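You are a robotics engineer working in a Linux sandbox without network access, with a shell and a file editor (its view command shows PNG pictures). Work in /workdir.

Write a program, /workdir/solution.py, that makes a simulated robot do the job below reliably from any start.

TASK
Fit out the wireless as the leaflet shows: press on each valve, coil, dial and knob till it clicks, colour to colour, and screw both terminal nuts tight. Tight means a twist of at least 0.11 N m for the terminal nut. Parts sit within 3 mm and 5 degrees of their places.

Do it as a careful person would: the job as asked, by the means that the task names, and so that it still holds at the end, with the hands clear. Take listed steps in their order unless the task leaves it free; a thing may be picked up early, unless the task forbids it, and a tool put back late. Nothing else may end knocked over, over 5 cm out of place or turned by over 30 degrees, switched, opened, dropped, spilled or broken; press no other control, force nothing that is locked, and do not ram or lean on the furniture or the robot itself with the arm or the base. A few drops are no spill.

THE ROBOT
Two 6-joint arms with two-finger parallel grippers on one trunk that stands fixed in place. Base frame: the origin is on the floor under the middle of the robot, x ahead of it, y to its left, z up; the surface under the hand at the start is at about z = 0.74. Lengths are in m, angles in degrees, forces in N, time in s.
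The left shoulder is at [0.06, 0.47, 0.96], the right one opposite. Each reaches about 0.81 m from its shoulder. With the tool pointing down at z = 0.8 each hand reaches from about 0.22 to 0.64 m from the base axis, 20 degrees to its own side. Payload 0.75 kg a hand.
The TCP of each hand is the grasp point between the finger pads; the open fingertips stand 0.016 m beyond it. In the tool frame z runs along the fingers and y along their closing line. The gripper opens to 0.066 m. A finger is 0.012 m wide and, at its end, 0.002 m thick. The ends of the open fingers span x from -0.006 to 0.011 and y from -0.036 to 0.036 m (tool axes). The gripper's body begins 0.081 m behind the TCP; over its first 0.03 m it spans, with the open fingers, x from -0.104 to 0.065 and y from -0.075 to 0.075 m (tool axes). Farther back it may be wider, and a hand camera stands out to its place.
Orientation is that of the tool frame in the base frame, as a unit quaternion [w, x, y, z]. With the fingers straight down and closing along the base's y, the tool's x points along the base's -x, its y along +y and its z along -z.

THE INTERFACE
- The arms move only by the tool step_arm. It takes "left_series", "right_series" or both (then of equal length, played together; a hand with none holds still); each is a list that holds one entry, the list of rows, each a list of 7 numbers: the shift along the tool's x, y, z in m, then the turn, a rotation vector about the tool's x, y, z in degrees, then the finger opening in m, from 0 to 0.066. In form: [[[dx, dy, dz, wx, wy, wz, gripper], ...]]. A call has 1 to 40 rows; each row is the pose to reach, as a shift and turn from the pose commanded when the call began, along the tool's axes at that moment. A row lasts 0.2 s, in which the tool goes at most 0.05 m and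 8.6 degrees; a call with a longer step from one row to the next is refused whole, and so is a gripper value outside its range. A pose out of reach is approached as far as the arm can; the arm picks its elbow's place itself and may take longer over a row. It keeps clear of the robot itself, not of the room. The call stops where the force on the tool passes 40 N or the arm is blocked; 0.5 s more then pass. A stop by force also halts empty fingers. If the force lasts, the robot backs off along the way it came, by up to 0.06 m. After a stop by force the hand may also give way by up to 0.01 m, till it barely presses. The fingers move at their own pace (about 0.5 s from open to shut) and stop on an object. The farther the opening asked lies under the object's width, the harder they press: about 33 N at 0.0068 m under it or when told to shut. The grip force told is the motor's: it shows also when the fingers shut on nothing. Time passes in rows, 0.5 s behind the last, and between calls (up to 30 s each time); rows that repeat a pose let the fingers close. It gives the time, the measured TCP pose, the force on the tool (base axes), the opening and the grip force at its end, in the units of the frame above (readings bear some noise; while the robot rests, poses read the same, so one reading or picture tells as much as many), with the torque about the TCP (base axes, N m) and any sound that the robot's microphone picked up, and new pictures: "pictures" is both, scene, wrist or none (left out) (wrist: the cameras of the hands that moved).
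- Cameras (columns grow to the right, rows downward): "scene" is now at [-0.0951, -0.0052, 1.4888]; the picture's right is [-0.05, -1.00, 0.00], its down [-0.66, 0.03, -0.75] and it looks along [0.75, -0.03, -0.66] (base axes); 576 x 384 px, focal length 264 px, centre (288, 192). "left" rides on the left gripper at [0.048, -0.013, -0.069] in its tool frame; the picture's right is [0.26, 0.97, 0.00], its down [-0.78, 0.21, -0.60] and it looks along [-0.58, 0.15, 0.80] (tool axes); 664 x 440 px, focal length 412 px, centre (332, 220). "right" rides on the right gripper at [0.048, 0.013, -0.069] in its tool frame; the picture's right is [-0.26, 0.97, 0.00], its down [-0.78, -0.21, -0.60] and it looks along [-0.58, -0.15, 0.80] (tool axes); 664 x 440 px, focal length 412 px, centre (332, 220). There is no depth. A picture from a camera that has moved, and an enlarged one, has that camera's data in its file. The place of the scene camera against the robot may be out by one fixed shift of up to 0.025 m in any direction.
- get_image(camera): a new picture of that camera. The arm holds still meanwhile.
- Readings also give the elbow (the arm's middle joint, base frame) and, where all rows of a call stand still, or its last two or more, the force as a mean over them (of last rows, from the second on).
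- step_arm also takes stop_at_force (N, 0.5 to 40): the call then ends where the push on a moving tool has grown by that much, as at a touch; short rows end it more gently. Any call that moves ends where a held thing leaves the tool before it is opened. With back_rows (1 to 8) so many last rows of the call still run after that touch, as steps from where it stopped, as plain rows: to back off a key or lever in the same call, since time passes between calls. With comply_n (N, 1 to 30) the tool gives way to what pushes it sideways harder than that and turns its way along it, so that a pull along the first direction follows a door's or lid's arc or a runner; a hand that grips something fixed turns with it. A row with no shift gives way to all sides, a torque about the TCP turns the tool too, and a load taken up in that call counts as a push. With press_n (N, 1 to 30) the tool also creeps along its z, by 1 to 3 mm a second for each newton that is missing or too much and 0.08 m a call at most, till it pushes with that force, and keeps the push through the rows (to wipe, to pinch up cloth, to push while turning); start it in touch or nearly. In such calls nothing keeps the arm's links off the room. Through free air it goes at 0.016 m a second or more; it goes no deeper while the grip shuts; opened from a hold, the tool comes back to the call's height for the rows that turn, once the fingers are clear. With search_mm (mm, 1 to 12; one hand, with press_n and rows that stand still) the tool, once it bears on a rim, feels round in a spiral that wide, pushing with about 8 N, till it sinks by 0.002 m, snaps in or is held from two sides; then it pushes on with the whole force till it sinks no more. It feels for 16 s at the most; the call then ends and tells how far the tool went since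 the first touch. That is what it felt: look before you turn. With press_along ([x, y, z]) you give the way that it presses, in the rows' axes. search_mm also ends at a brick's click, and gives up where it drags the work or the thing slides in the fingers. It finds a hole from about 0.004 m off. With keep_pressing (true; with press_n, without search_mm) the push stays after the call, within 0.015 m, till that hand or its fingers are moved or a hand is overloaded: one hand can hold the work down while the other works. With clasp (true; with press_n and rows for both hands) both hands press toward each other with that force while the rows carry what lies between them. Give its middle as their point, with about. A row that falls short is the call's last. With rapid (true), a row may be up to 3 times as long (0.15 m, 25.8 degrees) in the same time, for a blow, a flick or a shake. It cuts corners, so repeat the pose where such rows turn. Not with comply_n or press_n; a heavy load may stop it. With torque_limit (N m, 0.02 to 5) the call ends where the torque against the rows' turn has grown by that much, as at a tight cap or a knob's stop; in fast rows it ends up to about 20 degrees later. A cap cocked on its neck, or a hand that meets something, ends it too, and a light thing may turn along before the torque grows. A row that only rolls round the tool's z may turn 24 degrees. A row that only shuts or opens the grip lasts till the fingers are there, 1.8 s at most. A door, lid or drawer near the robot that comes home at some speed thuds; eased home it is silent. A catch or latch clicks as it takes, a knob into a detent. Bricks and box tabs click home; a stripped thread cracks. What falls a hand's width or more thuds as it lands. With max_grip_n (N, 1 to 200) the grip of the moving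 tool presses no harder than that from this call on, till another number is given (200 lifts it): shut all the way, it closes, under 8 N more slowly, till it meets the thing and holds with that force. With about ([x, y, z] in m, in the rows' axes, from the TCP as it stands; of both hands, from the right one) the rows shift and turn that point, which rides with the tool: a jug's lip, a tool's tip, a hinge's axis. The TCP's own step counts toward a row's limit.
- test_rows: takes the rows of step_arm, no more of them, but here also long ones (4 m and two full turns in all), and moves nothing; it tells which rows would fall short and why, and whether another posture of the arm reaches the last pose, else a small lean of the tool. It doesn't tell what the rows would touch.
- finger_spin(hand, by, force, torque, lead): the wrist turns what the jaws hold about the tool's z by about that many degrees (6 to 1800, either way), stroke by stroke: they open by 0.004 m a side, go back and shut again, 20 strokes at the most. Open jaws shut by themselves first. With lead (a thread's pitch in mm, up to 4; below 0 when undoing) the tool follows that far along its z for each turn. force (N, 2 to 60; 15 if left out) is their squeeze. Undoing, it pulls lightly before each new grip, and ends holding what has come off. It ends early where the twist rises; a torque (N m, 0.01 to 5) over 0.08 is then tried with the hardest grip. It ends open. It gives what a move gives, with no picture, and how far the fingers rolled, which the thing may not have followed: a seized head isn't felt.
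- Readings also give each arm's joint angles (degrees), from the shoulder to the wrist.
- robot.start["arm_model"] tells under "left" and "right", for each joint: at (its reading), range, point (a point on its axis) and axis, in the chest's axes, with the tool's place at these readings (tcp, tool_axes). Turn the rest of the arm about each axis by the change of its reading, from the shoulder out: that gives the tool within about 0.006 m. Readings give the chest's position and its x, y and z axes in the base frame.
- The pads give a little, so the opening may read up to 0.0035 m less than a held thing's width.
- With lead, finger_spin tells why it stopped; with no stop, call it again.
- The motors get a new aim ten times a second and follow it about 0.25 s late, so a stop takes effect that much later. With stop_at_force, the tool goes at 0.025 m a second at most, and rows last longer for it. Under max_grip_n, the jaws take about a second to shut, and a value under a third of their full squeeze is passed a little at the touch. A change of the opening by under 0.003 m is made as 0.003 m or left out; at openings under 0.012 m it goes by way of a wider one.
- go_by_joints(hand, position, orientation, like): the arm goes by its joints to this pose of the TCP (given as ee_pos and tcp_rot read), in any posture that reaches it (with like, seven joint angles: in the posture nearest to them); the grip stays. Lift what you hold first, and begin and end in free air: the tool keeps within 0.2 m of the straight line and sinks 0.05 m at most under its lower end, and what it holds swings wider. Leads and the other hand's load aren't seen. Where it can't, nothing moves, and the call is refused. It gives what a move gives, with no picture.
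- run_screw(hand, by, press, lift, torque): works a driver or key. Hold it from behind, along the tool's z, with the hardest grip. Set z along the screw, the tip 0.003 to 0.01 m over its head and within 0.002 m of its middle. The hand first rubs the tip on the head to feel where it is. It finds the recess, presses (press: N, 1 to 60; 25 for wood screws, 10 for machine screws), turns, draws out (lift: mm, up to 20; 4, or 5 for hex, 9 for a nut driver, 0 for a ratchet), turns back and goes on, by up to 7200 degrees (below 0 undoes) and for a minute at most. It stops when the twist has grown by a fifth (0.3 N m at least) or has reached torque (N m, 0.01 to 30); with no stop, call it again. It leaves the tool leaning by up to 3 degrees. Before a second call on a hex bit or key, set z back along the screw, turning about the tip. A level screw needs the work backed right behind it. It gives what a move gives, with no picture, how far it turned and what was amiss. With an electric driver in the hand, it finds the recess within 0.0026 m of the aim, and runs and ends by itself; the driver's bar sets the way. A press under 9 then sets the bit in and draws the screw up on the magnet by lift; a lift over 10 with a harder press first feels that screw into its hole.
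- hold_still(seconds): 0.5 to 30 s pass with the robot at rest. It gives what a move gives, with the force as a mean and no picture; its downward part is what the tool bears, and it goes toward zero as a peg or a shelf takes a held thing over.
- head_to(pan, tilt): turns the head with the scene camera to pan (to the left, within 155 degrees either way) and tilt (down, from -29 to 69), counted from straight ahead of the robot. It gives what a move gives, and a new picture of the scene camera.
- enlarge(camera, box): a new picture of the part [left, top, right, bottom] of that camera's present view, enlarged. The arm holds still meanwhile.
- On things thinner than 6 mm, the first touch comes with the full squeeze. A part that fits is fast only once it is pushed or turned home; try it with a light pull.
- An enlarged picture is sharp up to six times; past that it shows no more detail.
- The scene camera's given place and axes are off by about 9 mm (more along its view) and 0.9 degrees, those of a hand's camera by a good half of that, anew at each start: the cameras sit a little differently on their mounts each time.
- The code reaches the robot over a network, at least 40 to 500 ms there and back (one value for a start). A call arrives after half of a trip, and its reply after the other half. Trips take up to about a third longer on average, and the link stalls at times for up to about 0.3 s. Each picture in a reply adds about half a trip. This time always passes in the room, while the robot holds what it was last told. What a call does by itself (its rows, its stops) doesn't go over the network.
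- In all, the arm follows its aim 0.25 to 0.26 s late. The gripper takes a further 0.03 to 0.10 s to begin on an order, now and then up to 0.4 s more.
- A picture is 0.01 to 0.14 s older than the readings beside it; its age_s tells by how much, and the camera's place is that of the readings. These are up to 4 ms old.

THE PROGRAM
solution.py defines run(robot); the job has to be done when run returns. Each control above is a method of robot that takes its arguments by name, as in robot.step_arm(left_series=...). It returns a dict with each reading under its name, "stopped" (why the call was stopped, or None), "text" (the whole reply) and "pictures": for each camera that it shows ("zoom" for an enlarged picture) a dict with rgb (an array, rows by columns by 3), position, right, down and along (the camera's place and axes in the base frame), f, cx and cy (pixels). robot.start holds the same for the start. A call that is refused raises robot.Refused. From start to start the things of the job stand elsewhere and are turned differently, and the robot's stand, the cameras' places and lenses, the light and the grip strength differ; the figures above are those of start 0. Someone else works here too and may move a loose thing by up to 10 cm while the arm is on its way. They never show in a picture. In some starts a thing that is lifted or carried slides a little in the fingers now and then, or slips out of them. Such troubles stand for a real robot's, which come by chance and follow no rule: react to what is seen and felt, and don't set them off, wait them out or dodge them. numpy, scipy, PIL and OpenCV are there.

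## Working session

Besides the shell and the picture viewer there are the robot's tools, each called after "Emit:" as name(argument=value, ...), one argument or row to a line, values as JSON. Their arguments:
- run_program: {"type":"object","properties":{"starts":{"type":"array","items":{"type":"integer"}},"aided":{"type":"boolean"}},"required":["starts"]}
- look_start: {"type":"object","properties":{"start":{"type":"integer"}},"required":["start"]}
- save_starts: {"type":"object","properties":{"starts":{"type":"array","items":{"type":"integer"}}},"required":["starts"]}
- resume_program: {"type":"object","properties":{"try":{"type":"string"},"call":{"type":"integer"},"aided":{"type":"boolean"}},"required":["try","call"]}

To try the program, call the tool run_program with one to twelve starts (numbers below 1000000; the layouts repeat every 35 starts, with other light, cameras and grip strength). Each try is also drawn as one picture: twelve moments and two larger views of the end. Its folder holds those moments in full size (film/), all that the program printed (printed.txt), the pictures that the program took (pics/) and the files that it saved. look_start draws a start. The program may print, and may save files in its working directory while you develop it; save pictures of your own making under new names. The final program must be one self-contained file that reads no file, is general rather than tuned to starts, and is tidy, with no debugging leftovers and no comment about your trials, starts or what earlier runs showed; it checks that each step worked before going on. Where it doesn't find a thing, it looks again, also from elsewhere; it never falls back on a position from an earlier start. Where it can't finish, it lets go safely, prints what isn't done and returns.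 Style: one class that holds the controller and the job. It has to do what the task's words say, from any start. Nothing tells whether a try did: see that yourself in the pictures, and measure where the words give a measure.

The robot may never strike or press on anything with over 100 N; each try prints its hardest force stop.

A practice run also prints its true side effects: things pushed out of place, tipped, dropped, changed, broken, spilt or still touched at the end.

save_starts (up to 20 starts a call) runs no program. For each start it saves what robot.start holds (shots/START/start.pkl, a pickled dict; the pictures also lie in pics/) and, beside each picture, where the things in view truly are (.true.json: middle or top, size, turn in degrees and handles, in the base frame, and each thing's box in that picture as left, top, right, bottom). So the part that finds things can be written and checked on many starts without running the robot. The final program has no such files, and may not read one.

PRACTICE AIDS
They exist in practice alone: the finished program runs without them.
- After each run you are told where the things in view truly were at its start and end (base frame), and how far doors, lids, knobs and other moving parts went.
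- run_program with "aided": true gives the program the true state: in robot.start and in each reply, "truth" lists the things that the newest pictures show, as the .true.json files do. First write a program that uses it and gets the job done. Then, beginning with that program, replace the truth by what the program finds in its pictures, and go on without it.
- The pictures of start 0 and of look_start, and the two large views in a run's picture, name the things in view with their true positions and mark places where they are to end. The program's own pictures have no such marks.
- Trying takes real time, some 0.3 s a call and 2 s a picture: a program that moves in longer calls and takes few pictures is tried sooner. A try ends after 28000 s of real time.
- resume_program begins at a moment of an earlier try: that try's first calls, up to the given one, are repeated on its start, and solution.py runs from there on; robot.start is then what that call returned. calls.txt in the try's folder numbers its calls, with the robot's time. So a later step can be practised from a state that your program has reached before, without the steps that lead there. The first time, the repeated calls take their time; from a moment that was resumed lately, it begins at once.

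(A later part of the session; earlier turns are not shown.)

View /workdir/v/a.png

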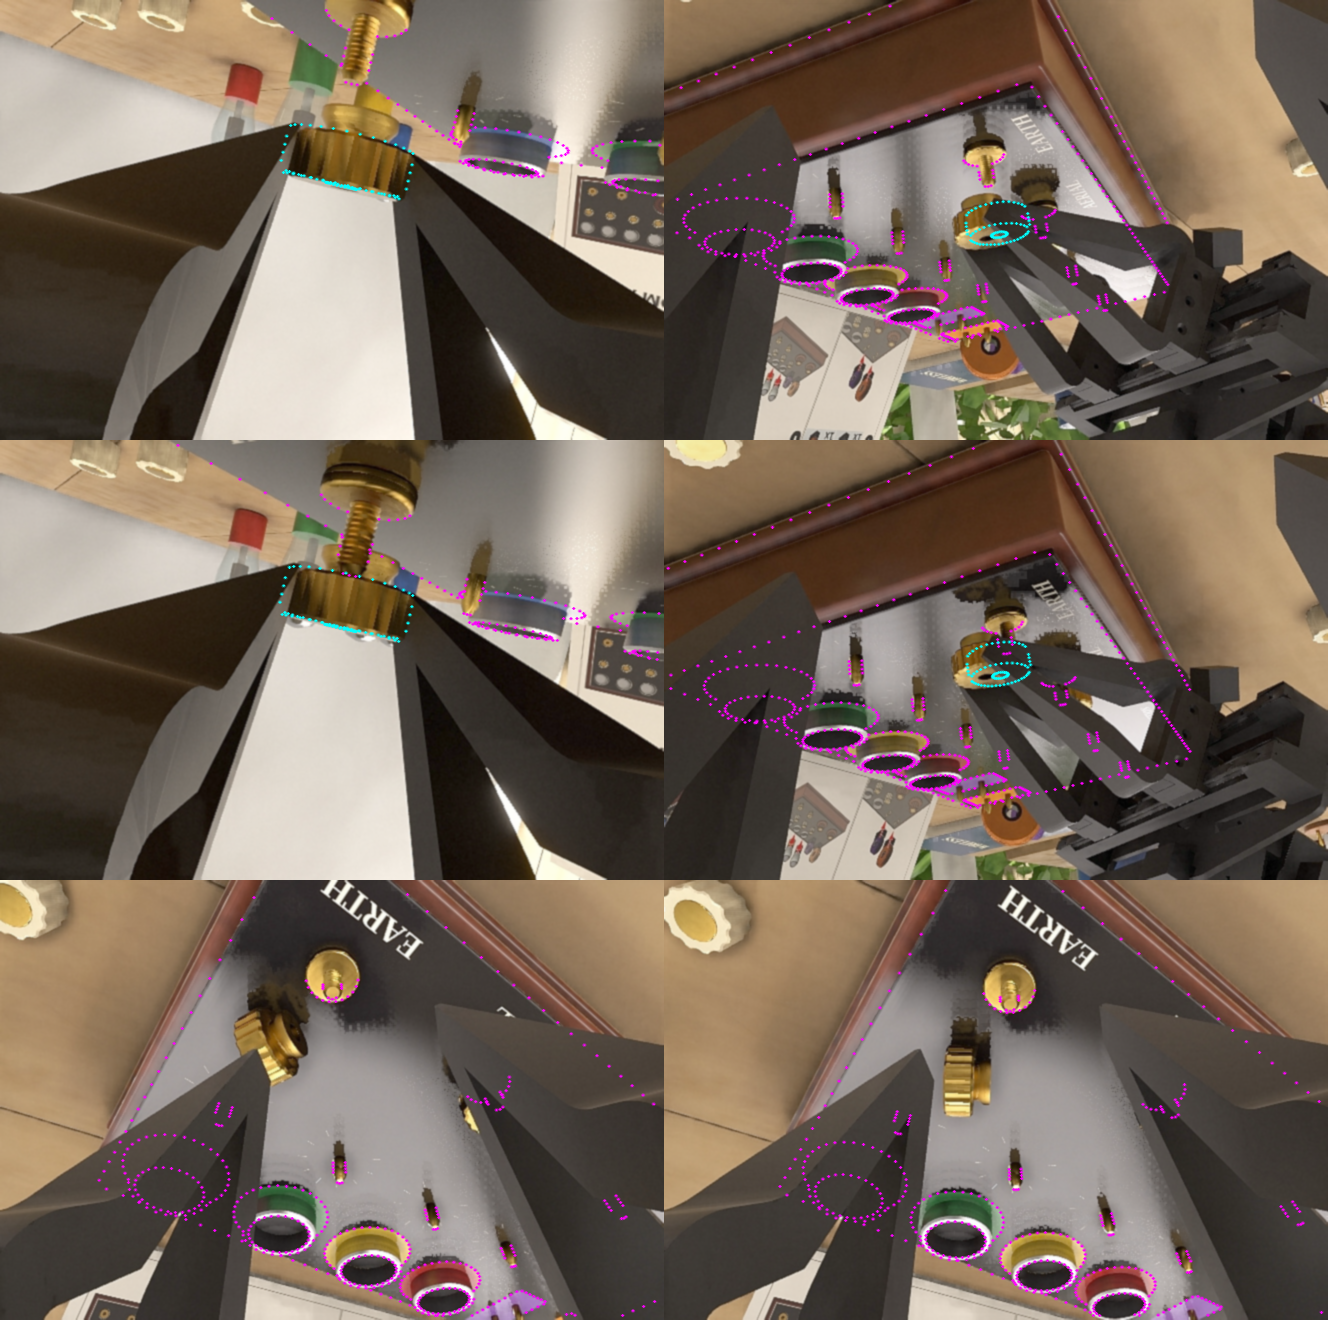

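```bash
cd /workdir; ls; wc -l src/*.py; cat build.sh; cat solution.py
```

```text
D.pkl
M.pkl
M10.pkl
S.pkl
S10.pkl
V.pkl
__pycache__
ba.py
ba2.py
build.sh
c1.py
core.py
dev.py
dev2.py
dv.py
ed.py
f1.py
f2.py
f3.py
f4.py
geo.py
k1.py
k2.py
k3.py
k4.py
k5.py
k6.py
k7.py
kin.py
lay.py
lg.py
looks.pkl
mont.py
o1.txt
o2.txt
off.py
p1.py
p2.py
pics
q1.py
q10.py
q2.py
q3.py
q4.py
q5.py
q6.py
q7.py
q8.py
q9.py
r1.py
r2.py
rr.sh
runs
sh.py
shapes.py
shots
sight.py
sol.py
solution.py
src
src_029
start0
t1.py
t10.py
t11.py
t12.py
t13.py
t14.py
t15.py
t2.py
t3.py
t4.py
t5.py
t6.py
t7.py
t8.py
t9.py
tr.sh
u1.py
u2.py
u3.py
u4.py
u5.py
v
vis.py
xp.py
  189 src/a_arm.py
  149 src/b_vis.py
  211 src/c_shapes.py
  219 src/d_motion.py
  189 src/e_sight.py
   84 src/f_find.py
   99 src/g_plan.py
  289 src/h_job.py
    3 src/z_run.py
 1432 total
#!/bin/sh
cd /workdir && cat src/[a-z]_*.py > sol.py
import sys; sys.path.insert(0,'/workdir')
from dev2 import *
def run(robot): Dev(robot).run()
```

```bash
cd /workdir; cat src/a_arm.py src/b_vis.py src/c_shapes.py
```

```text
"""Fits out the valve wireless in the leaflet's order: nuts, knobs, dials, coils, valves.

Everything is found by fitting outlines to the edges in the pictures. A Kalman filter keeps track of the
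arms' joint errors, the hand cameras, the wireless and the part in the hand. Lengths are in metres and
angles in radians, but outlines, pillars and places on the wireless are drawn in millimetres.
"""
from collections import namedtuple
from functools import partial

import cv2
import numpy as np
from scipy.optimize import linear_sum_assignment
from scipy.spatial.distance import cdist
from scipy.spatial.transform import Rotation

# ---------------------------------------------------------------- the arms

TABLE = 0.74
UP = np.array([0.0, 0.0, 1.0])
SIDE = {"left": 1, "right": -1}
OTHER = {"left": "right", "right": "left"}
SHOULDER = {hand: np.array([0.06, 0.47 * side, 0.96]) for hand, side in SIDE.items()}
UPPER_ARM, FOREARM, HAND = np.array([0.05955, 0.0, 0.3]), 0.3, 0.19974
STRAIGHTEST, LOWEST = np.radians(21), np.radians(68.7)
STIFFNESS = np.degrees([2.5, 3.1, 2.8, 0.7, 1.15, np.inf])
SAG = np.radians([0.0, 0.4, 1.9, 0.0, 0.0, 0.0])
LEVEL_MOVES = np.array([[1, 0, 0], [0, 1, 0], [0, 0, 1], [0, 0, 0], [0, -1, -1], [0, 0, 0.0]])
ROLL = np.eye(6)[5]
WIDEST = 0.066


def turn(axis, angle):
    c, s = np.cos(angle), np.sin(angle)
    i, j = (axis + 1) % 3, (axis + 2) % 3
    R = np.eye(3)
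    R[i, i] = R[j, j] = c
    R[j, i], R[i, j] = s, -s
    return R


def exp(v):
    return cv2.Rodrigues(np.array(v, float))[0]


def log(R):
    return Rotation.from_matrix(R).as_rotvec()


def azimuth(v):
    return np.arctan2(v[1], v[0])


def half_turns_off(angle):
    """The angle less the nearest whole number of half turns."""
    return (angle + np.pi / 2) % np.pi - np.pi / 2


def tool_axes(heading, lean):
    """A tool frame that points down, leaning by lean towards heading, with the camera below."""
    return turn(2, heading) @ turn(1, np.pi - lean)


def forward(hand, q):
    """TCP position, tool axes and the 6 x 6 Jacobian at joint angles q."""
    p, R, axes, points = SHOULDER[hand], np.eye(3), [], []
    links = (None, UPPER_ARM, FOREARM * UP, None, None, HAND * UP)
    for axis, angle, link in zip((2, 1, 1, 2, 1, 2), q, links):
        R = R @ turn(axis, angle)
        axes.append(R[:, axis])
        points.append(p)
        if link is not None:
            p = p + R @ link
    return p, R, np.r_[np.cross(axes, p - np.array(points)).T, np.transpose(axes)]


def carried(lever):
    """Maps a shift and turn at one point to the shift and turn that they bring about at lever from it."""
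    M = np.eye(6)
    M[:3, 3:] = np.cross(np.eye(3), lever).T
    return M


def stretch(hand, p, R):
    """How far the wrist is from the shoulder at a tool pose."""
    return np.linalg.norm(p - HAND * R[:, 2] - SHOULDER[hand])


def joint_step(A, miss, q, damping):
    """The least-squares step of the joints that leaves the elbow bent."""
    N, pull = A.T @ A + damping * np.eye(A.shape[1]), A.T @ miss
    if q[2] + np.linalg.solve(N, pull)[2] < STRAIGHTEST:
        N[2, 2] += 1e3
        pull[2] += 1e3 * (STRAIGHTEST - q[2])
    step = np.linalg.solve(N, pull)
    return step / max(1.0, np.abs(step).max() / 0.2)


def seed(hand, p, R):
    """Closed-form joint angles for a tool pose, with the elbow up and the forearm rolled as little as may be."""
    w = p - HAND * R[:, 2] - SHOULDER[hand]
    a, b, crook = np.linalg.norm(UPPER_ARM), FOREARM, np.arctan2(UPPER_ARM[0], UPPER_ARM[2])
    bend = np.arccos(np.clip((w @ w - a * a - b * b) / (2 * a * b), -1, 0.98))
    raised = np.arctan2(np.hypot(w[0], w[1]), w[2]) - np.arctan2(b * np.sin(bend), a + b * np.cos(bend))
    M = (turn(2, azimuth(w)) @ turn(1, raised + bend)).T @ R
    side = 1.0 if M[0, 2] >= 0 else -1.0
    roll = azimuth(side * M[:, 2]) * min(1.0, np.hypot(M[0, 2], M[1, 2]) / 0.1)
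    pitch = side * np.arccos(np.clip(M[2, 2], -1, 1))
    M = (turn(2, roll) @ turn(1, pitch)).T @ M
    return np.array([azimuth(w), raised - crook, bend + crook, roll, pitch, azimuth(M[:, 0])])


def inverse(hand, p, R, tip=np.zeros(3), firm=1.0, near=None):
    """Joint angles that put the point tip of the tool at p and turn the tool to R.

    firm weighs the heading about the vertical, which a round part leaves nearly free.
    """
    q = seed(hand, p - R @ tip, R) if near is None else near.copy()
    forearm_roll, up = q[3], R.T @ UP
    for _ in range(30):
        at, axes, J = forward(hand, q)
        J = carried(axes @ tip) @ J
        level = np.cross(axes @ up, UP)
        spin = log(R @ (exp(level) @ axes).T)[2]
        weights = np.array([1, 1, 1, 0.1, 0.1, 0.03 * firm, 0.001])
        A = np.r_[J, [np.eye(6)[3]]] * weights[:, None]
        miss = np.r_[p - at - axes @ tip, level[:2], spin, forearm_roll - q[3]] * weights
        step = joint_step(A, miss, q, 1e-7)
        q += step
        if np.abs(step).max() < 1e-5:
            break
    return q


def shifted(hand, q, p):
    """The posture q with its TCP brought to p by waist, shoulder and elbow, while the tool keeps its lean."""
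    for _ in range(12):
        at, _, J = forward(hand, q)
        if np.linalg.norm(p - at) < 2e-5:
            break
        q = q + LEVEL_MOVES @ joint_step(J[:3] @ LEVEL_MOVES, p - at, q, 1e-4)
    return q


def between(hand, q0, q1, step):
    """Postures along a straight line of the TCP from q0 to q1, at most step apart."""
    (p0, R0, _), (p1, R1, _) = forward(hand, q0), forward(hand, q1)
    swing = max(np.linalg.norm(log(R1 @ R0.T)), np.abs(q1 - q0).max() * 0.7)
    n = int(max(1, np.ceil(np.linalg.norm(p1 - p0) / step), np.ceil(swing / (3.2 * step))))
    return [shifted(hand, q0 + k * (q1 - q0), p0 + k * (p1 - p0)) for k in np.arange(1, n + 1) / n]


def sag(hand, q):
    """How far the arm's weight draws each joint from where it is told to be."""
    return -SAG * forward(hand, q)[2][2]


def friction(hand, q):
    """By how much each joint's aim has to lead it before it moves, backward and forward."""
    reach = np.linalg.norm((forward(hand, q)[0] - SHOULDER[hand])[:2])
    return np.radians([[-0.2, -1.94 * reach, -0.48, -0.15, -0.24, -0.12], [0.2, reach, 0.42, 0.15, 0.24, 0.12]])


def leading(hand, last, aim, path):
    """The aims that draw the joints along a path from the posture last, each leading its joint by the friction."""
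    lead, aims = aim - last, []
    for q in path:
        low, high = friction(hand, q)
        lead = np.clip(np.clip(lead, low, high) + (q - last) * (high - low) / np.radians(0.12), low, high)
        aims.append(q + lead)
        last = q
    return aims


def lattice(xs, ys, zs):
    return np.array(np.meshgrid(xs, ys, zs)).reshape(3, -1).T


def hand_points(hand, opening):
    """Points on the skin of the hand, in the tool frame."""
    finger = [lattice(np.linspace(-1.5 - 0.37 * d, 8.3 + 0.2 * d, 3), [0.1 * d, min(2 + 0.44 * d, 36)], [16 - d])
              for d in (0, 8, 17, 27, 38, 50, 64, 80)]
    finger = np.vstack(finger) + [0, opening * 500, 0]
    rail = lattice([-35, -13, 9, 30], np.linspace(-76, 76, 9), [-81, -112])
    camera = lattice([45, 65], -SIDE[hand] * np.array([5, 24]), [-70, -92])
    bracket = lattice([-104, -70], [-25, 0, 25], [-81, -125])
    wrist = lattice([-36, 0, 36], [-36, 0, 36], [-140, -170, -200, -235])
    return np.vstack([finger, finger * [1, -1, 1], rail, camera, bracket, wrist]) / 1000


# ---------------------------------------------------------------- fitting outlines to pictures

View = namedtuple("View", "rgb t R f c fields")
Fit = namedtuple("Fit", "t R shift weight agree count")
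MOUNT = {hand: (np.array([0.0478, -0.0129 * side, -0.0693]),
                np.array([[0.2558 * side, -0.7758, -0.5767], [0.9667, 0.2055 * side, 0.1524 * side], [0.0, -0.5965, 0.8026]]))
         for hand, side in SIDE.items()}
LIGHT, DARK, ANY = (0.33, 0.33, 0.33), (-0.33, -0.33, -0.33), (0, 0, 0)


def view_of(picture, t=None, R=None):
    if t is None:
        t, R = np.array(picture["position"]), np.transpose([picture["right"], picture["down"], picture["along"]])
    U, _, V = np.linalg.svd(R)
    rgb = cv2.GaussianBlur(np.asarray(picture["rgb"], np.float32), (0, 0), 0.8)
    return View(rgb, t, U @ V, picture["f"], np.array([picture["cx"], picture["cy"]]) - 0.5, {})


def project(view, points):
    seen = (points - view.t) @ view.R
    return view.c + view.f * seen[..., :2] / np.maximum(seen[..., 2:], 1e-3)


def inside(view, pixels, margin=0):
    return ((pixels > 3 - margin) & (pixels < np.array(view.rgb.shape[1::-1]) - 4 + margin)).all(-1)


def sample(view, pixels):
    x, y = np.float32(pixels).reshape(-1, pixels.shape[-2], 2).transpose(2, 0, 1)
    return cv2.remap(view.rgb, x, y, cv2.INTER_LINEAR, borderMode=cv2.BORDER_REPLICATE).reshape(*pixels.shape[:-1], 3)


def blinded(view, hulls):
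    """The view without what lies behind each of these clouds of points."""
    rgb = view.rgb.copy()
    for points in hulls:
        points = points[(points - view.t) @ view.R[:, 2] > 0.01]
        if len(points) > 2:
            cv2.fillConvexPoly(rgb, cv2.convexHull(np.int32(project(view, points))), (np.nan,) * 3)
    return view._replace(rgb=rgb, fields={})


def spread(mm, degrees):
    """The covariance of a shift and a turn."""
    return np.diag(np.r_[np.ones(3) * mm / 1000, np.ones(3) * np.radians(degrees)] ** 2)


def edges_in(view, outline, t, R, margin=0):
    """Points, pixels, inward normals and colours of the outline of a thing at t, R, as far as the view shows it."""
    table = outline((view.t - t) @ R * 1000)
    points = t + table[:, :3] @ R.T / 1000
    pixels = project(view, points)
    along, inward = (project(view, points + table[:, k:k + 3] @ R.T * 1e-4) - pixels for k in (3, 6))
    normals = along[:, ::-1] * [-1, 1] / (np.linalg.norm(along, axis=1)[:, None] + 1e-12)
    normals *= np.sign((normals * inward).sum(1))[:, None]
    seen = inside(view, pixels, margin)
    if not margin:
        seen[seen] = np.isfinite(view.rgb[pixels[seen, 1].astype(int), pixels[seen, 0].astype(int), 0])
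    return points[seen], pixels[seen], normals[seen], table[seen, 9:]


def leverage(view, points, pixels, normals, t):
    """How far each edge point goes along its normal as the thing shifts, and as it turns about t."""
    push = np.transpose([((project(view, points + e * 1e-5) - pixels) * normals).sum(1) for e in np.eye(3)]) * 1e5
    return np.c_[push, np.cross(points - t, push)]


def slope_field(view, colour, cell):
    """The ways in which a colour rises across the picture, at every cell-th pixel and within a blank border."""
    if (colour, cell) not in view.fields:
        level = cv2.GaussianBlur(view.rgb @ np.float32(colour if any(colour) else LIGHT), (0, 0), cell * 0.7)
        slopes = np.nan_to_num(np.stack(np.gradient(level[::cell, ::cell], axis=(1, 0)), 2))
        slopes /= np.linalg.norm(slopes, axis=2)[..., None] + 5
        view.fields[colour, cell] = np.pad(slopes, [(100, 100), (100, 100), (0, 0)])
    return view.fields[colour, cell]


def vote(view, outline, t, R, doubt, reach, trials=np.zeros((1, 6))):
    """Slide the outline over the picture by up to reach pixels; gives the votes for the best shift and turn, and that."""
    cell = int(max(2, np.ceil(reach / 24)))
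    r, best = int(np.ceil(reach / cell)), (0.0, np.zeros(6))
    for x in trials:
        points, pixels, normals, colours = edges_in(view, outline, t + x[:3], exp(x[3:]) @ R, r * cell)
        votes = np.zeros((2 * r + 1, 2 * r + 1), np.float32)
        corners = np.round(pixels / cell).astype(int) + 100 - r
        for (u, v), normal, colour in zip(corners, np.float32(normals), map(tuple, colours)):
            match = slope_field(view, colour, cell)[v:v + 2 * r + 1, u:u + 2 * r + 1] @ normal
            match = np.maximum(match, 0 if any(colour) else -match)
            votes += match * match * match
        if votes.max() > best[0]:
            slide = np.array(np.unravel_index(votes.argmax(), votes.shape)[::-1]) - r
            J = leverage(view, points, pixels, normals, t + x[:3]) / cell
            best = votes.max(), x + np.linalg.solve(J.T @ J + np.linalg.inv(doubt), J.T @ (normals @ slide))
    return best


def colour_steps(view, pixels, normals, colours, span):
    """Offsets and weights of the steps in colour within span pixels to either side of each edge point."""
    k = np.arange(-span - 2, span + 3)
    profile = sample(view, pixels[:, None] + k[:, None] * normals[:, None])
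    change = np.nan_to_num(profile[:, 2:] - profile[:, :-2]) / 2
    slope = np.where(colours.any(1)[:, None], (change * colours[:, None]).sum(2), np.linalg.norm(change, axis=2) / 2)
    a, b, c = slope[:, :-2], slope[:, 1:-1], slope[:, 2:]
    peak = (b > a) & (b >= c) & (b > 1.5)
    offsets = k[2:-2] + np.where(peak, 0.5 * (a - c) / np.minimum(a - 2 * b + c, -1e-6), 0)
    return offsets, peak * b**2 / (b**2 + 25) * (b / np.maximum(b.max(1, keepdims=True), 1e-3)) ** 2


def align(sights, t0, R0, doubt, start=np.zeros(6), spans=(12, 8, 5, 4, 4)):
    """Fit a thing's pose to its edges in (view, outline) pairs; doubt is the covariance of its shift and turn."""
    x, firm = start, np.linalg.inv(doubt)
    for span in spans:
        t, R, found = t0 + x[:3], exp(x[3:]) @ R0, []
        for view, outline in sights:
            points, pixels, normals, colours = edges_in(view, outline, t, R)
            if len(points):
                found.append((leverage(view, points, pixels, normals, t), *colour_steps(view, pixels, normals, colours, span)))
        if not found:
            return Fit(t0, R0, np.zeros(6), np.zeros((6, 6)), 0.0, 0)
        J, offsets, weights = map(np.concatenate, zip(*found))
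        step = np.zeros(6)
        for width in np.geomspace(span / 2, max(span / 6, 0.9), 8):
            share = weights * np.exp(-0.5 * ((offsets - (J @ step)[:, None]) / width) ** 2)
            total = share.sum(1)
            w = total / (total + 0.15)
            weight = J.T @ (J * w[:, None]) / width**2
            pull = J.T @ (w * (share * offsets).sum(1) / (total + 1e-9)) / width**2
            step = np.linalg.solve(weight + firm, pull - firm @ x)
        x = x + step
    return Fit(t0 + x[:3], exp(x[3:]) @ R0, x, weight, w.mean(), len(w))


def locate(view, outline, t, R, doubt):
    """Fit a thing's pose from as far off as its doubt allows; gives None where nothing fits."""
    points, pixels, normals, _ = edges_in(view, outline, t, R, 30)
    if len(points) < 15:
        return None
    J = leverage(view, points, pixels, normals, t)
    blur = np.sqrt(((J @ doubt) * J).sum(1).mean())
    fits = [align([(view, outline)], t, R, doubt)]
    if blur > 3:
        roll = np.r_[np.cross(view.R[:, 2], t - points.mean(0)), view.R[:, 2]]
        wide = min(4.0, 2 * np.degrees(np.sqrt(roll[3:] @ doubt[3:, 3:] @ roll[3:])) // 1.5)
        trials = np.outer(np.radians(1.5) * np.arange(-wide, wide + 1), roll)
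        fits.append(align([(view, outline)], t, R, doubt, vote(view, outline, t, R, doubt, min(96, 2.5 * blur), trials)[1]))
    fits = [fit for fit in fits if fit.count >= 16 and fit.shift @ np.linalg.solve(doubt, fit.shift) < 12]
    return max(fits, key=lambda fit: fit.agree * fit.count**0.25, default=None)


# ---------------------------------------------------------------- what the things look like
# An outline is a table of edge points: place, tangent, the way inward, and the colour that rises inward.

RED, YELLOW, GREEN, BLUE = (1, -0.5, -0.5), (0.5, 0.5, -1), (-0.7, 1, -0.3), (-0.8, -0.2, 1)
ORANGE, PURPLE, BRASS, WOOD = (0.8, 0, -0.8), (0.3, -1, 0.7), (0.7, 0.3, -1), (1, -0.4, -0.6)
AXIS = (0, 0)
PANEL = 56.0
COLUMNS = (-35, 23, 81, 139)
SOCKETS = {colour: (x, 62) for colour, x in zip((RED, YELLOW, GREEN, BLUE), COLUMNS)}
PATCHES = {ORANGE: (-148, 62), PURPLE: (-96, 62)}
KNOB_SPINDLES = [(x, 10) for x in COLUMNS]
DIAL_SPINDLES = [(-45, -48), (-128, -48)]
POSTS = [(60, -60), (135, -60)]


def line(a, b, inward, colour, n):
    a, b = np.array(a, float), np.array(b, float)
    points = a + np.outer(np.arange(n) + 0.5, b - a) / n
    return np.c_[points, np.tile([*(b - a) / np.linalg.norm(b - a), *inward, *colour], (n, 1))]


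def arc(centre, z, r, colour, n, middle=0.0, half=np.pi):
    a = middle + half * ((2 * np.arange(n) + 1) / n - 1)
    out = np.c_[np.cos(a), np.sin(a), 0 * a]
    return np.c_[[*centre, z] + r * out, np.cross(UP, out), -out, np.tile(colour, (n, 1))]


def near_arc(centre, z, r, eye, colour, n, half=1.3):
    return arc(centre, z, r, colour, n, azimuth(eye[:2] - centre), half)


def far_arc(centre, z, r, eye, colour, n, half=np.pi / 2):
    return arc(centre, z, r, colour, n, azimuth(centre - eye[:2]), half)


def flanks(centre, r0, z0, r1, z1, eye, colour, n):
    """The two lines along which an upright cone or cylinder is seen against its ground."""
    away, slope = eye - [*centre, z0], (r1 - r0) / (z1 - z0)
    half = np.arccos(np.clip((r0 + slope * away[2]) / (np.hypot(*away[:2]) + 1e-6), -1, 1))
    outs = [turn(2, azimuth(away) + a)[:, 0] for a in (half, -half)]
    return np.vstack([line([*centre, z0] + r0 * e, [*centre, z1] + r1 * e, -e, colour, n) for e in outs])


def unhidden(table, eye, pillars):
    """The edge points that no pillar (x, y, radius, foot, top) hides from the eye."""
    x, y, r, foot, top = np.transpose(pillars)[..., None]
    sight = eye - table[:, :3]
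    low, high = np.sort(np.clip((np.array([foot, top]) - table[:, 2]) / (sight[:, 2] + 1e-9), 0, 1), axis=0)
    dx, dy = table[:, 0] - x, table[:, 1] - y
    k = np.clip(-(dx * sight[:, 0] + dy * sight[:, 1]) / ((sight[:, :2] ** 2).sum(1) + 1e-9), low, high)
    return table[~((np.hypot(dx + k * sight[:, 0], dy + k * sight[:, 1]) < r) & (high > low)).any(0)]


def wireless_outline(eye, pillars=()):
    edges, pillars = [], list(pillars)
    for colour, at in SOCKETS.items():
        edges += [arc(at, PANEL, 24.63, colour, 36), arc(at, PANEL + 11, 15.33, DARK, 28),
                  far_arc(at, PANEL + 11, 18, eye, LIGHT, 12)]
        pillars.append((*at, 17.4, PANEL, PANEL + 10.4))
    for at in KNOB_SPINDLES + DIAL_SPINDLES:
        edges += [flanks(at, 2.8, PANEL + 1, 2.8, PANEL + 9, eye, BRASS, 4), far_arc(at, PANEL + 13, 1.7, eye, BRASS, 3, 1.0)]
        pillars.append((*at, 2.4, PANEL, PANEL + 10))
    for at in POSTS:
        edges += [far_arc(at, PANEL + 3.85, 8.66, eye, BRASS, 12), far_arc(at, PANEL + 17.1, 2, eye, BRASS, 3, 1.0),
                  flanks(at, 2.9, PANEL + 10, 2.9, PANEL + 15, eye, BRASS, 3)]
        pillars.append((*at, 2.6, PANEL, PANEL + 15))
    for s in (1, -1):
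        for colour, (x, y) in PATCHES.items():
            edges += [line([x + s * 13.7, y - 24, PANEL], [x + s * 13.7, y + 24, PANEL], [-s, 0, 0], colour, 10),
                      line([x - 13.5, y + s * 24.2, PANEL], [x + 13.5, y + s * 24.2, PANEL], [0, -s, 0], colour, 7)]
            pillars.append((x, y + s * 9.5, 2.5, PANEL, PANEL + 12))
        zx, zy = PANEL - 3.8 * (s * eye[:2] > (168, 93))
        edges += [line([s * 167.7, -92, zx], [s * 167.7, 92, zx], [s, 0, 0], WOOD, 24),
                  line([-167, s * 92.6, zy], [167, s * 92.6, zy], [0, s, 0], WOOD, 40)]
        if s * eye[0] > 180:
            edges.append(line([s * 178.2, -98, 2.8], [s * 178.2, 98, 2.8], [s, 0, 0], LIGHT, 20))
        if s * eye[1] > 105:
            edges.append(line([-173, s * 103.6, 2.8], [173, s * 103.6, 2.8], [0, s, 0], LIGHT, 30))
    return unhidden(np.vstack(edges), eye, pillars)


def knob_outline(eye):
    return np.vstack([arc(AXIS, 19.2, 7.87, BRASS, 40), near_arc(AXIS, 0.4, 12.55, eye, ANY, 14),
                      far_arc(AXIS, 18.6, 12.25, eye, ANY, 20, 1.4), flanks(AXIS, 12.8, 1.5, 12.8, 17.5, eye, ANY, 4)])


def nut_outline(eye):
    return np.vstack([arc(AXIS, 15.9, 3.19, DARK, 24), near_arc(AXIS, 7, 12.8, eye, ANY, 14),
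                      near_arc(AXIS, 16, 12.2, eye, ANY, 14), far_arc(AXIS, 15.3, 12.36, eye, ANY, 20, 1.4),
                      flanks(AXIS, 12.85, 8, 12.85, 14.5, eye, ANY, 4)])


def dial_outline(eye):
    edges = [arc(AXIS, 24.1, 10.36, BRASS, 40), near_arc(AXIS, 0.8, 28.2, eye, ANY, 30, np.pi / 2),
             far_arc(AXIS, 1.6, 28.2, eye, ANY, 24), far_arc(AXIS, 23.4, 16.2, eye, ANY, 14, 1.0)]
    return unhidden(np.vstack(edges), eye, [(0, 0, 15, 3, 22)])


def valve_outline(colour, eye):
    edges = [flanks(AXIS, 14.85, 3, 14.85, 28, eye, colour, 14), flanks(AXIS, 7.5, 47, 7.5, 64, eye, DARK, 8),
             flanks(AXIS, 14.45, 38, 19.05, 56, eye, ANY, 8)]
    if eye[2] > 8:
        edges.append(near_arc(AXIS, 1.7, 14.75, eye, colour, 20))
    if eye[2] > 38:
        edges += [far_arc(AXIS, 29.9, 14.8, eye, colour, 16, 1.3), near_arc(AXIS, 29.9, 14.8, eye, ANY, 14, 1.2)]
    return unhidden(np.vstack(edges), eye, [(0, 0, 6.8, 44, 70), (0, 0, 2.5, 30, 44)])


def coil_outline(colour, radius, eye):
    """A wound disc across x, upright on a dark block."""
    swing, middle = turn(1, np.pi / 2), np.array([0, 0, 16.6 + radius])
    seen = (eye - middle) @ swing
    if abs(seen[2]) > 12:
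        near, r = np.sign(seen[2]), radius - 0.35
        disc = [far_arc(AXIS, near * 8.5, r, seen, colour, 24, 1.4), near_arc(AXIS, -near * 8.5, r, seen, colour, 24, 1.4),
                arc(AXIS, near * 9.95, 9.65, -np.array(colour), 16)]
    else:
        disc = [near_arc(AXIS, s * 10, radius - 2, seen, colour, 16, 1.0) for s in (1, -1)]
        for s, rim in zip((1, -1), disc):
            rim[:, 6:9] = 0, 0, -s
    disc = np.vstack(disc + [flanks(AXIS, radius, -7, radius, 7, seen, colour, 6)])
    disc[:, :9] = (disc[:, :9].reshape(-1, 3, 3) @ swing.T).reshape(-1, 9)
    disc[:, :3] += middle
    corners = np.array([[1, 1, 1], [-1, 1, 1], [-1, -1, 1], [1, -1, 1]]) * [9.7, 17.9, 0.4]
    sides = list(zip(corners, np.roll(corners, -1, 0)))
    front = [(eye - a) @ np.cross(b - a, UP) > 0 for a, b in sides]
    block = [line(a, b, UP, ANY, 8) for (a, b), shown in zip(sides, front) if shown]
    block += [line(a + UP, a + 12 * UP, -a * [1, 1, 0], ANY, 6) for k, a in enumerate(corners) if front[k] != front[k - 1]]
    return np.vstack([disc[disc[:, 2] > 19], *block])


def finger_outline(opening, eye):
    finger = np.vstack([line([8.2, 0.1, 16.1], [-0.2, -0.2, 15.6], [0, 1, 0], DARK, 8),
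                        line([-2.2, 0.0, 13.6], [-18.1, 4.3, -29.4], [0, 1, 0], DARK, 16),
                        line([8.65, 2.0, 14.2], [15.25, 16.5, -18.8], [-1, 0, 0], DARK, 16)])
    finger[:, 1] += opening * 500
    return np.vstack([finger, finger * [1, -1, 1, 1, -1, 1, 1, -1, 1, 1, 1, 1]])


def finger_hulls(opening):
    wedge = [[-2.5, -0.8, 16.5], [9.5, -0.8, 17], [9.5, 2.5, 17], [-29, 6, -55], [16.5, 18, -20], [-29, 42, -55]]
    root = [[16.5, 18, -20], [17.5, 30, -27], [17.5, 50, -35], [10, 50, -50], [-29, 6, -55], [-29, 50, -55]]
    return [(np.array(corners) + [0, opening * 500, 0]) * [1, s, 1] / 1000 for corners in (wedge, root) for s in (1, -1)]


# A kind of part: its outline; its body as pillars (y, radius, top); a ring on it (radius, height) and that ring's
# tint against the table (lighter, redder, bluer); its height and width at the grip; and how high over the panel it
# stands when it meets its place and when it is home.
Kind = namedtuple("Kind", "name outline pillars ring tint grip width meets home flat", defaults=[False])
Part = namedtuple("Part", "kind t R")
Place = namedtuple("Place", "kind at")

NUT = Kind("terminal nut", nut_outline, ((0, 13, 16),), (12.5, 11), (-0.68, 0.21, -0.72), 0.0125, 0.025, 0.017, 0.004)
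KNOB = Kind("knob", knob_outline, ((0, 13, 19),), (10.3, 19), (0.48, -0.14, 0.23), 0.013, 0.025, 0.0135, 0.0005)
DIAL = Kind("dial", dial_outline, ((0, 17, 24), (0, 28.5, 5)), (16.5, 14), (-1.25, 0.33, -0.26), 0.017, 0.032, 0.0135, 0.0005)
COILS = {colour: Kind(name + " coil", partial(coil_outline, colour, r), tuple((y, 11, 16 + 2 * r) for y in np.linspace(10 - r, r - 10, 4)),
                      (6, 16 + 1.63 * r), tint, 0.02 + r / 1000, 0.019, 0.012, 0.0, True)
         for name, colour, r, tint in (("purple", PURPLE, 22, (-0.35, 0.17, 0.79)), ("orange", ORANGE, 29, (-0.38, 0.38, -0.58)))}
VALVES = {colour: Kind(name + " valve", partial(valve_outline, colour), ((0, 19.5, 88),), (15, 14), tint, 0.06, 0.036, 0.011, 0.0)
          for name, colour, tint in (("red", RED, (-0.85, 0.89, -0.36)), ("yellow", YELLOW, (-0.42, 0.05, -0.98)),
                                     ("green", GREEN, (-0.78, -0.62, 0.04)), ("blue", BLUE, (-0.6, -0.46, 1.0)))}
LEAFLET = ([Place(NUT, at) for at in POSTS],
           [Place(KNOB, at) for at in KNOB_SPINDLES],
           [Place(DIAL, at) for at in DIAL_SPINDLES],
           [Place(kind, PATCHES[colour]) for colour, kind in COILS.items()],
           [Place(kind, SOCKETS[colour]) for colour, kind in VALVES.items()])
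PLACES = [place for step in LEAFLET for place in step]


def body_of(kind):
    """Points round a part, in its own frame."""
    ring = np.array([turn(2, a)[:, 0] for a in np.arange(8) * np.pi / 4]) * 1.08
    return np.vstack([[0, y, z] + r * ring for y, r, top in kind.pillars for z in (0, top)]) / 1000


def likeness(view, kind, feet, table):
    """How well the colours fit a part of that kind that stands at each of these points."""
    (r, z), towards = kind.ring, azimuth((view.t - feet).T)[:, None] + [-0.9, -0.45, 0, 0.45, 0.9]
    ring = feet[:, None] + np.stack([r * np.cos(towards), r * np.sin(towards), z + 0 * towards], 2) / 1000
    pixels = project(view, ring)
    tint = np.log((sample(view, pixels) + 12) / (table + 12)) @ np.transpose([LIGHT, (1, -1, 0), (-0.5, -0.5, 1)])
    match = np.exp(-0.5 * (((tint - kind.tint) / [0.33, 0.17, 0.25]) ** 2).sum(2))
    return (np.nan_to_num(match) * inside(view, pixels)).mean(1)


def settle(view, part, mm, degrees):
    """Fit a standing part from a guess that is so far out; gives how well it fits and the part, or None if it is out of view."""
    kind, t, R = part
    whole = len(kind.outline((view.t - t) @ R * 1000))
    doubt = spread([mm, mm, 2], [0.4, 0.4, min(degrees, 15) if kind.flat else 0.01])
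    turns = np.arange(-(degrees // 15), degrees // 15 + 1) * np.radians(15) if kind.flat else [0]
    reach = min(96, 2.5 * mm / 1000 * view.f / np.linalg.norm(t - view.t))
    fit = align([(view, kind.outline)], t, R, doubt, vote(view, kind.outline, t, R, doubt, reach, np.outer(turns, ROLL))[1], (5, 4, 3, 3))
    if fit.count > 0.55 * whole:
        return fit.agree, Part(kind, fit.t, turn(2, azimuth(fit.R[:, 0])))


def spot(view, kinds, feet):
    """The parts of these kinds that seem to stand at any of these points, each with its score."""
    table, found = np.nanmedian(sample(view, project(view, feet[feet[:, 2] == feet[:, 2].min()][::40])), axis=0), []
    for kind in kinds:
        match = np.concatenate([likeness(view, kind, chunk, table) for chunk in np.array_split(feet, 4)])
        for _ in range(25):
            t = feet[match.argmax()]
            if match.max() < 0.35:
                break
            match[np.linalg.norm(feet - t, axis=1) < 0.02] = 0
            agree, part = settle(view, Part(kind, t, turn(2, -np.pi / 2)), 8, 90) or (0, None)
            if agree > 0.63 and (alike := likeness(view, kind, part.t[None], table)[0]) > 0.2:
                found.append((agree + 0.15 * alike, part))
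    return found
```

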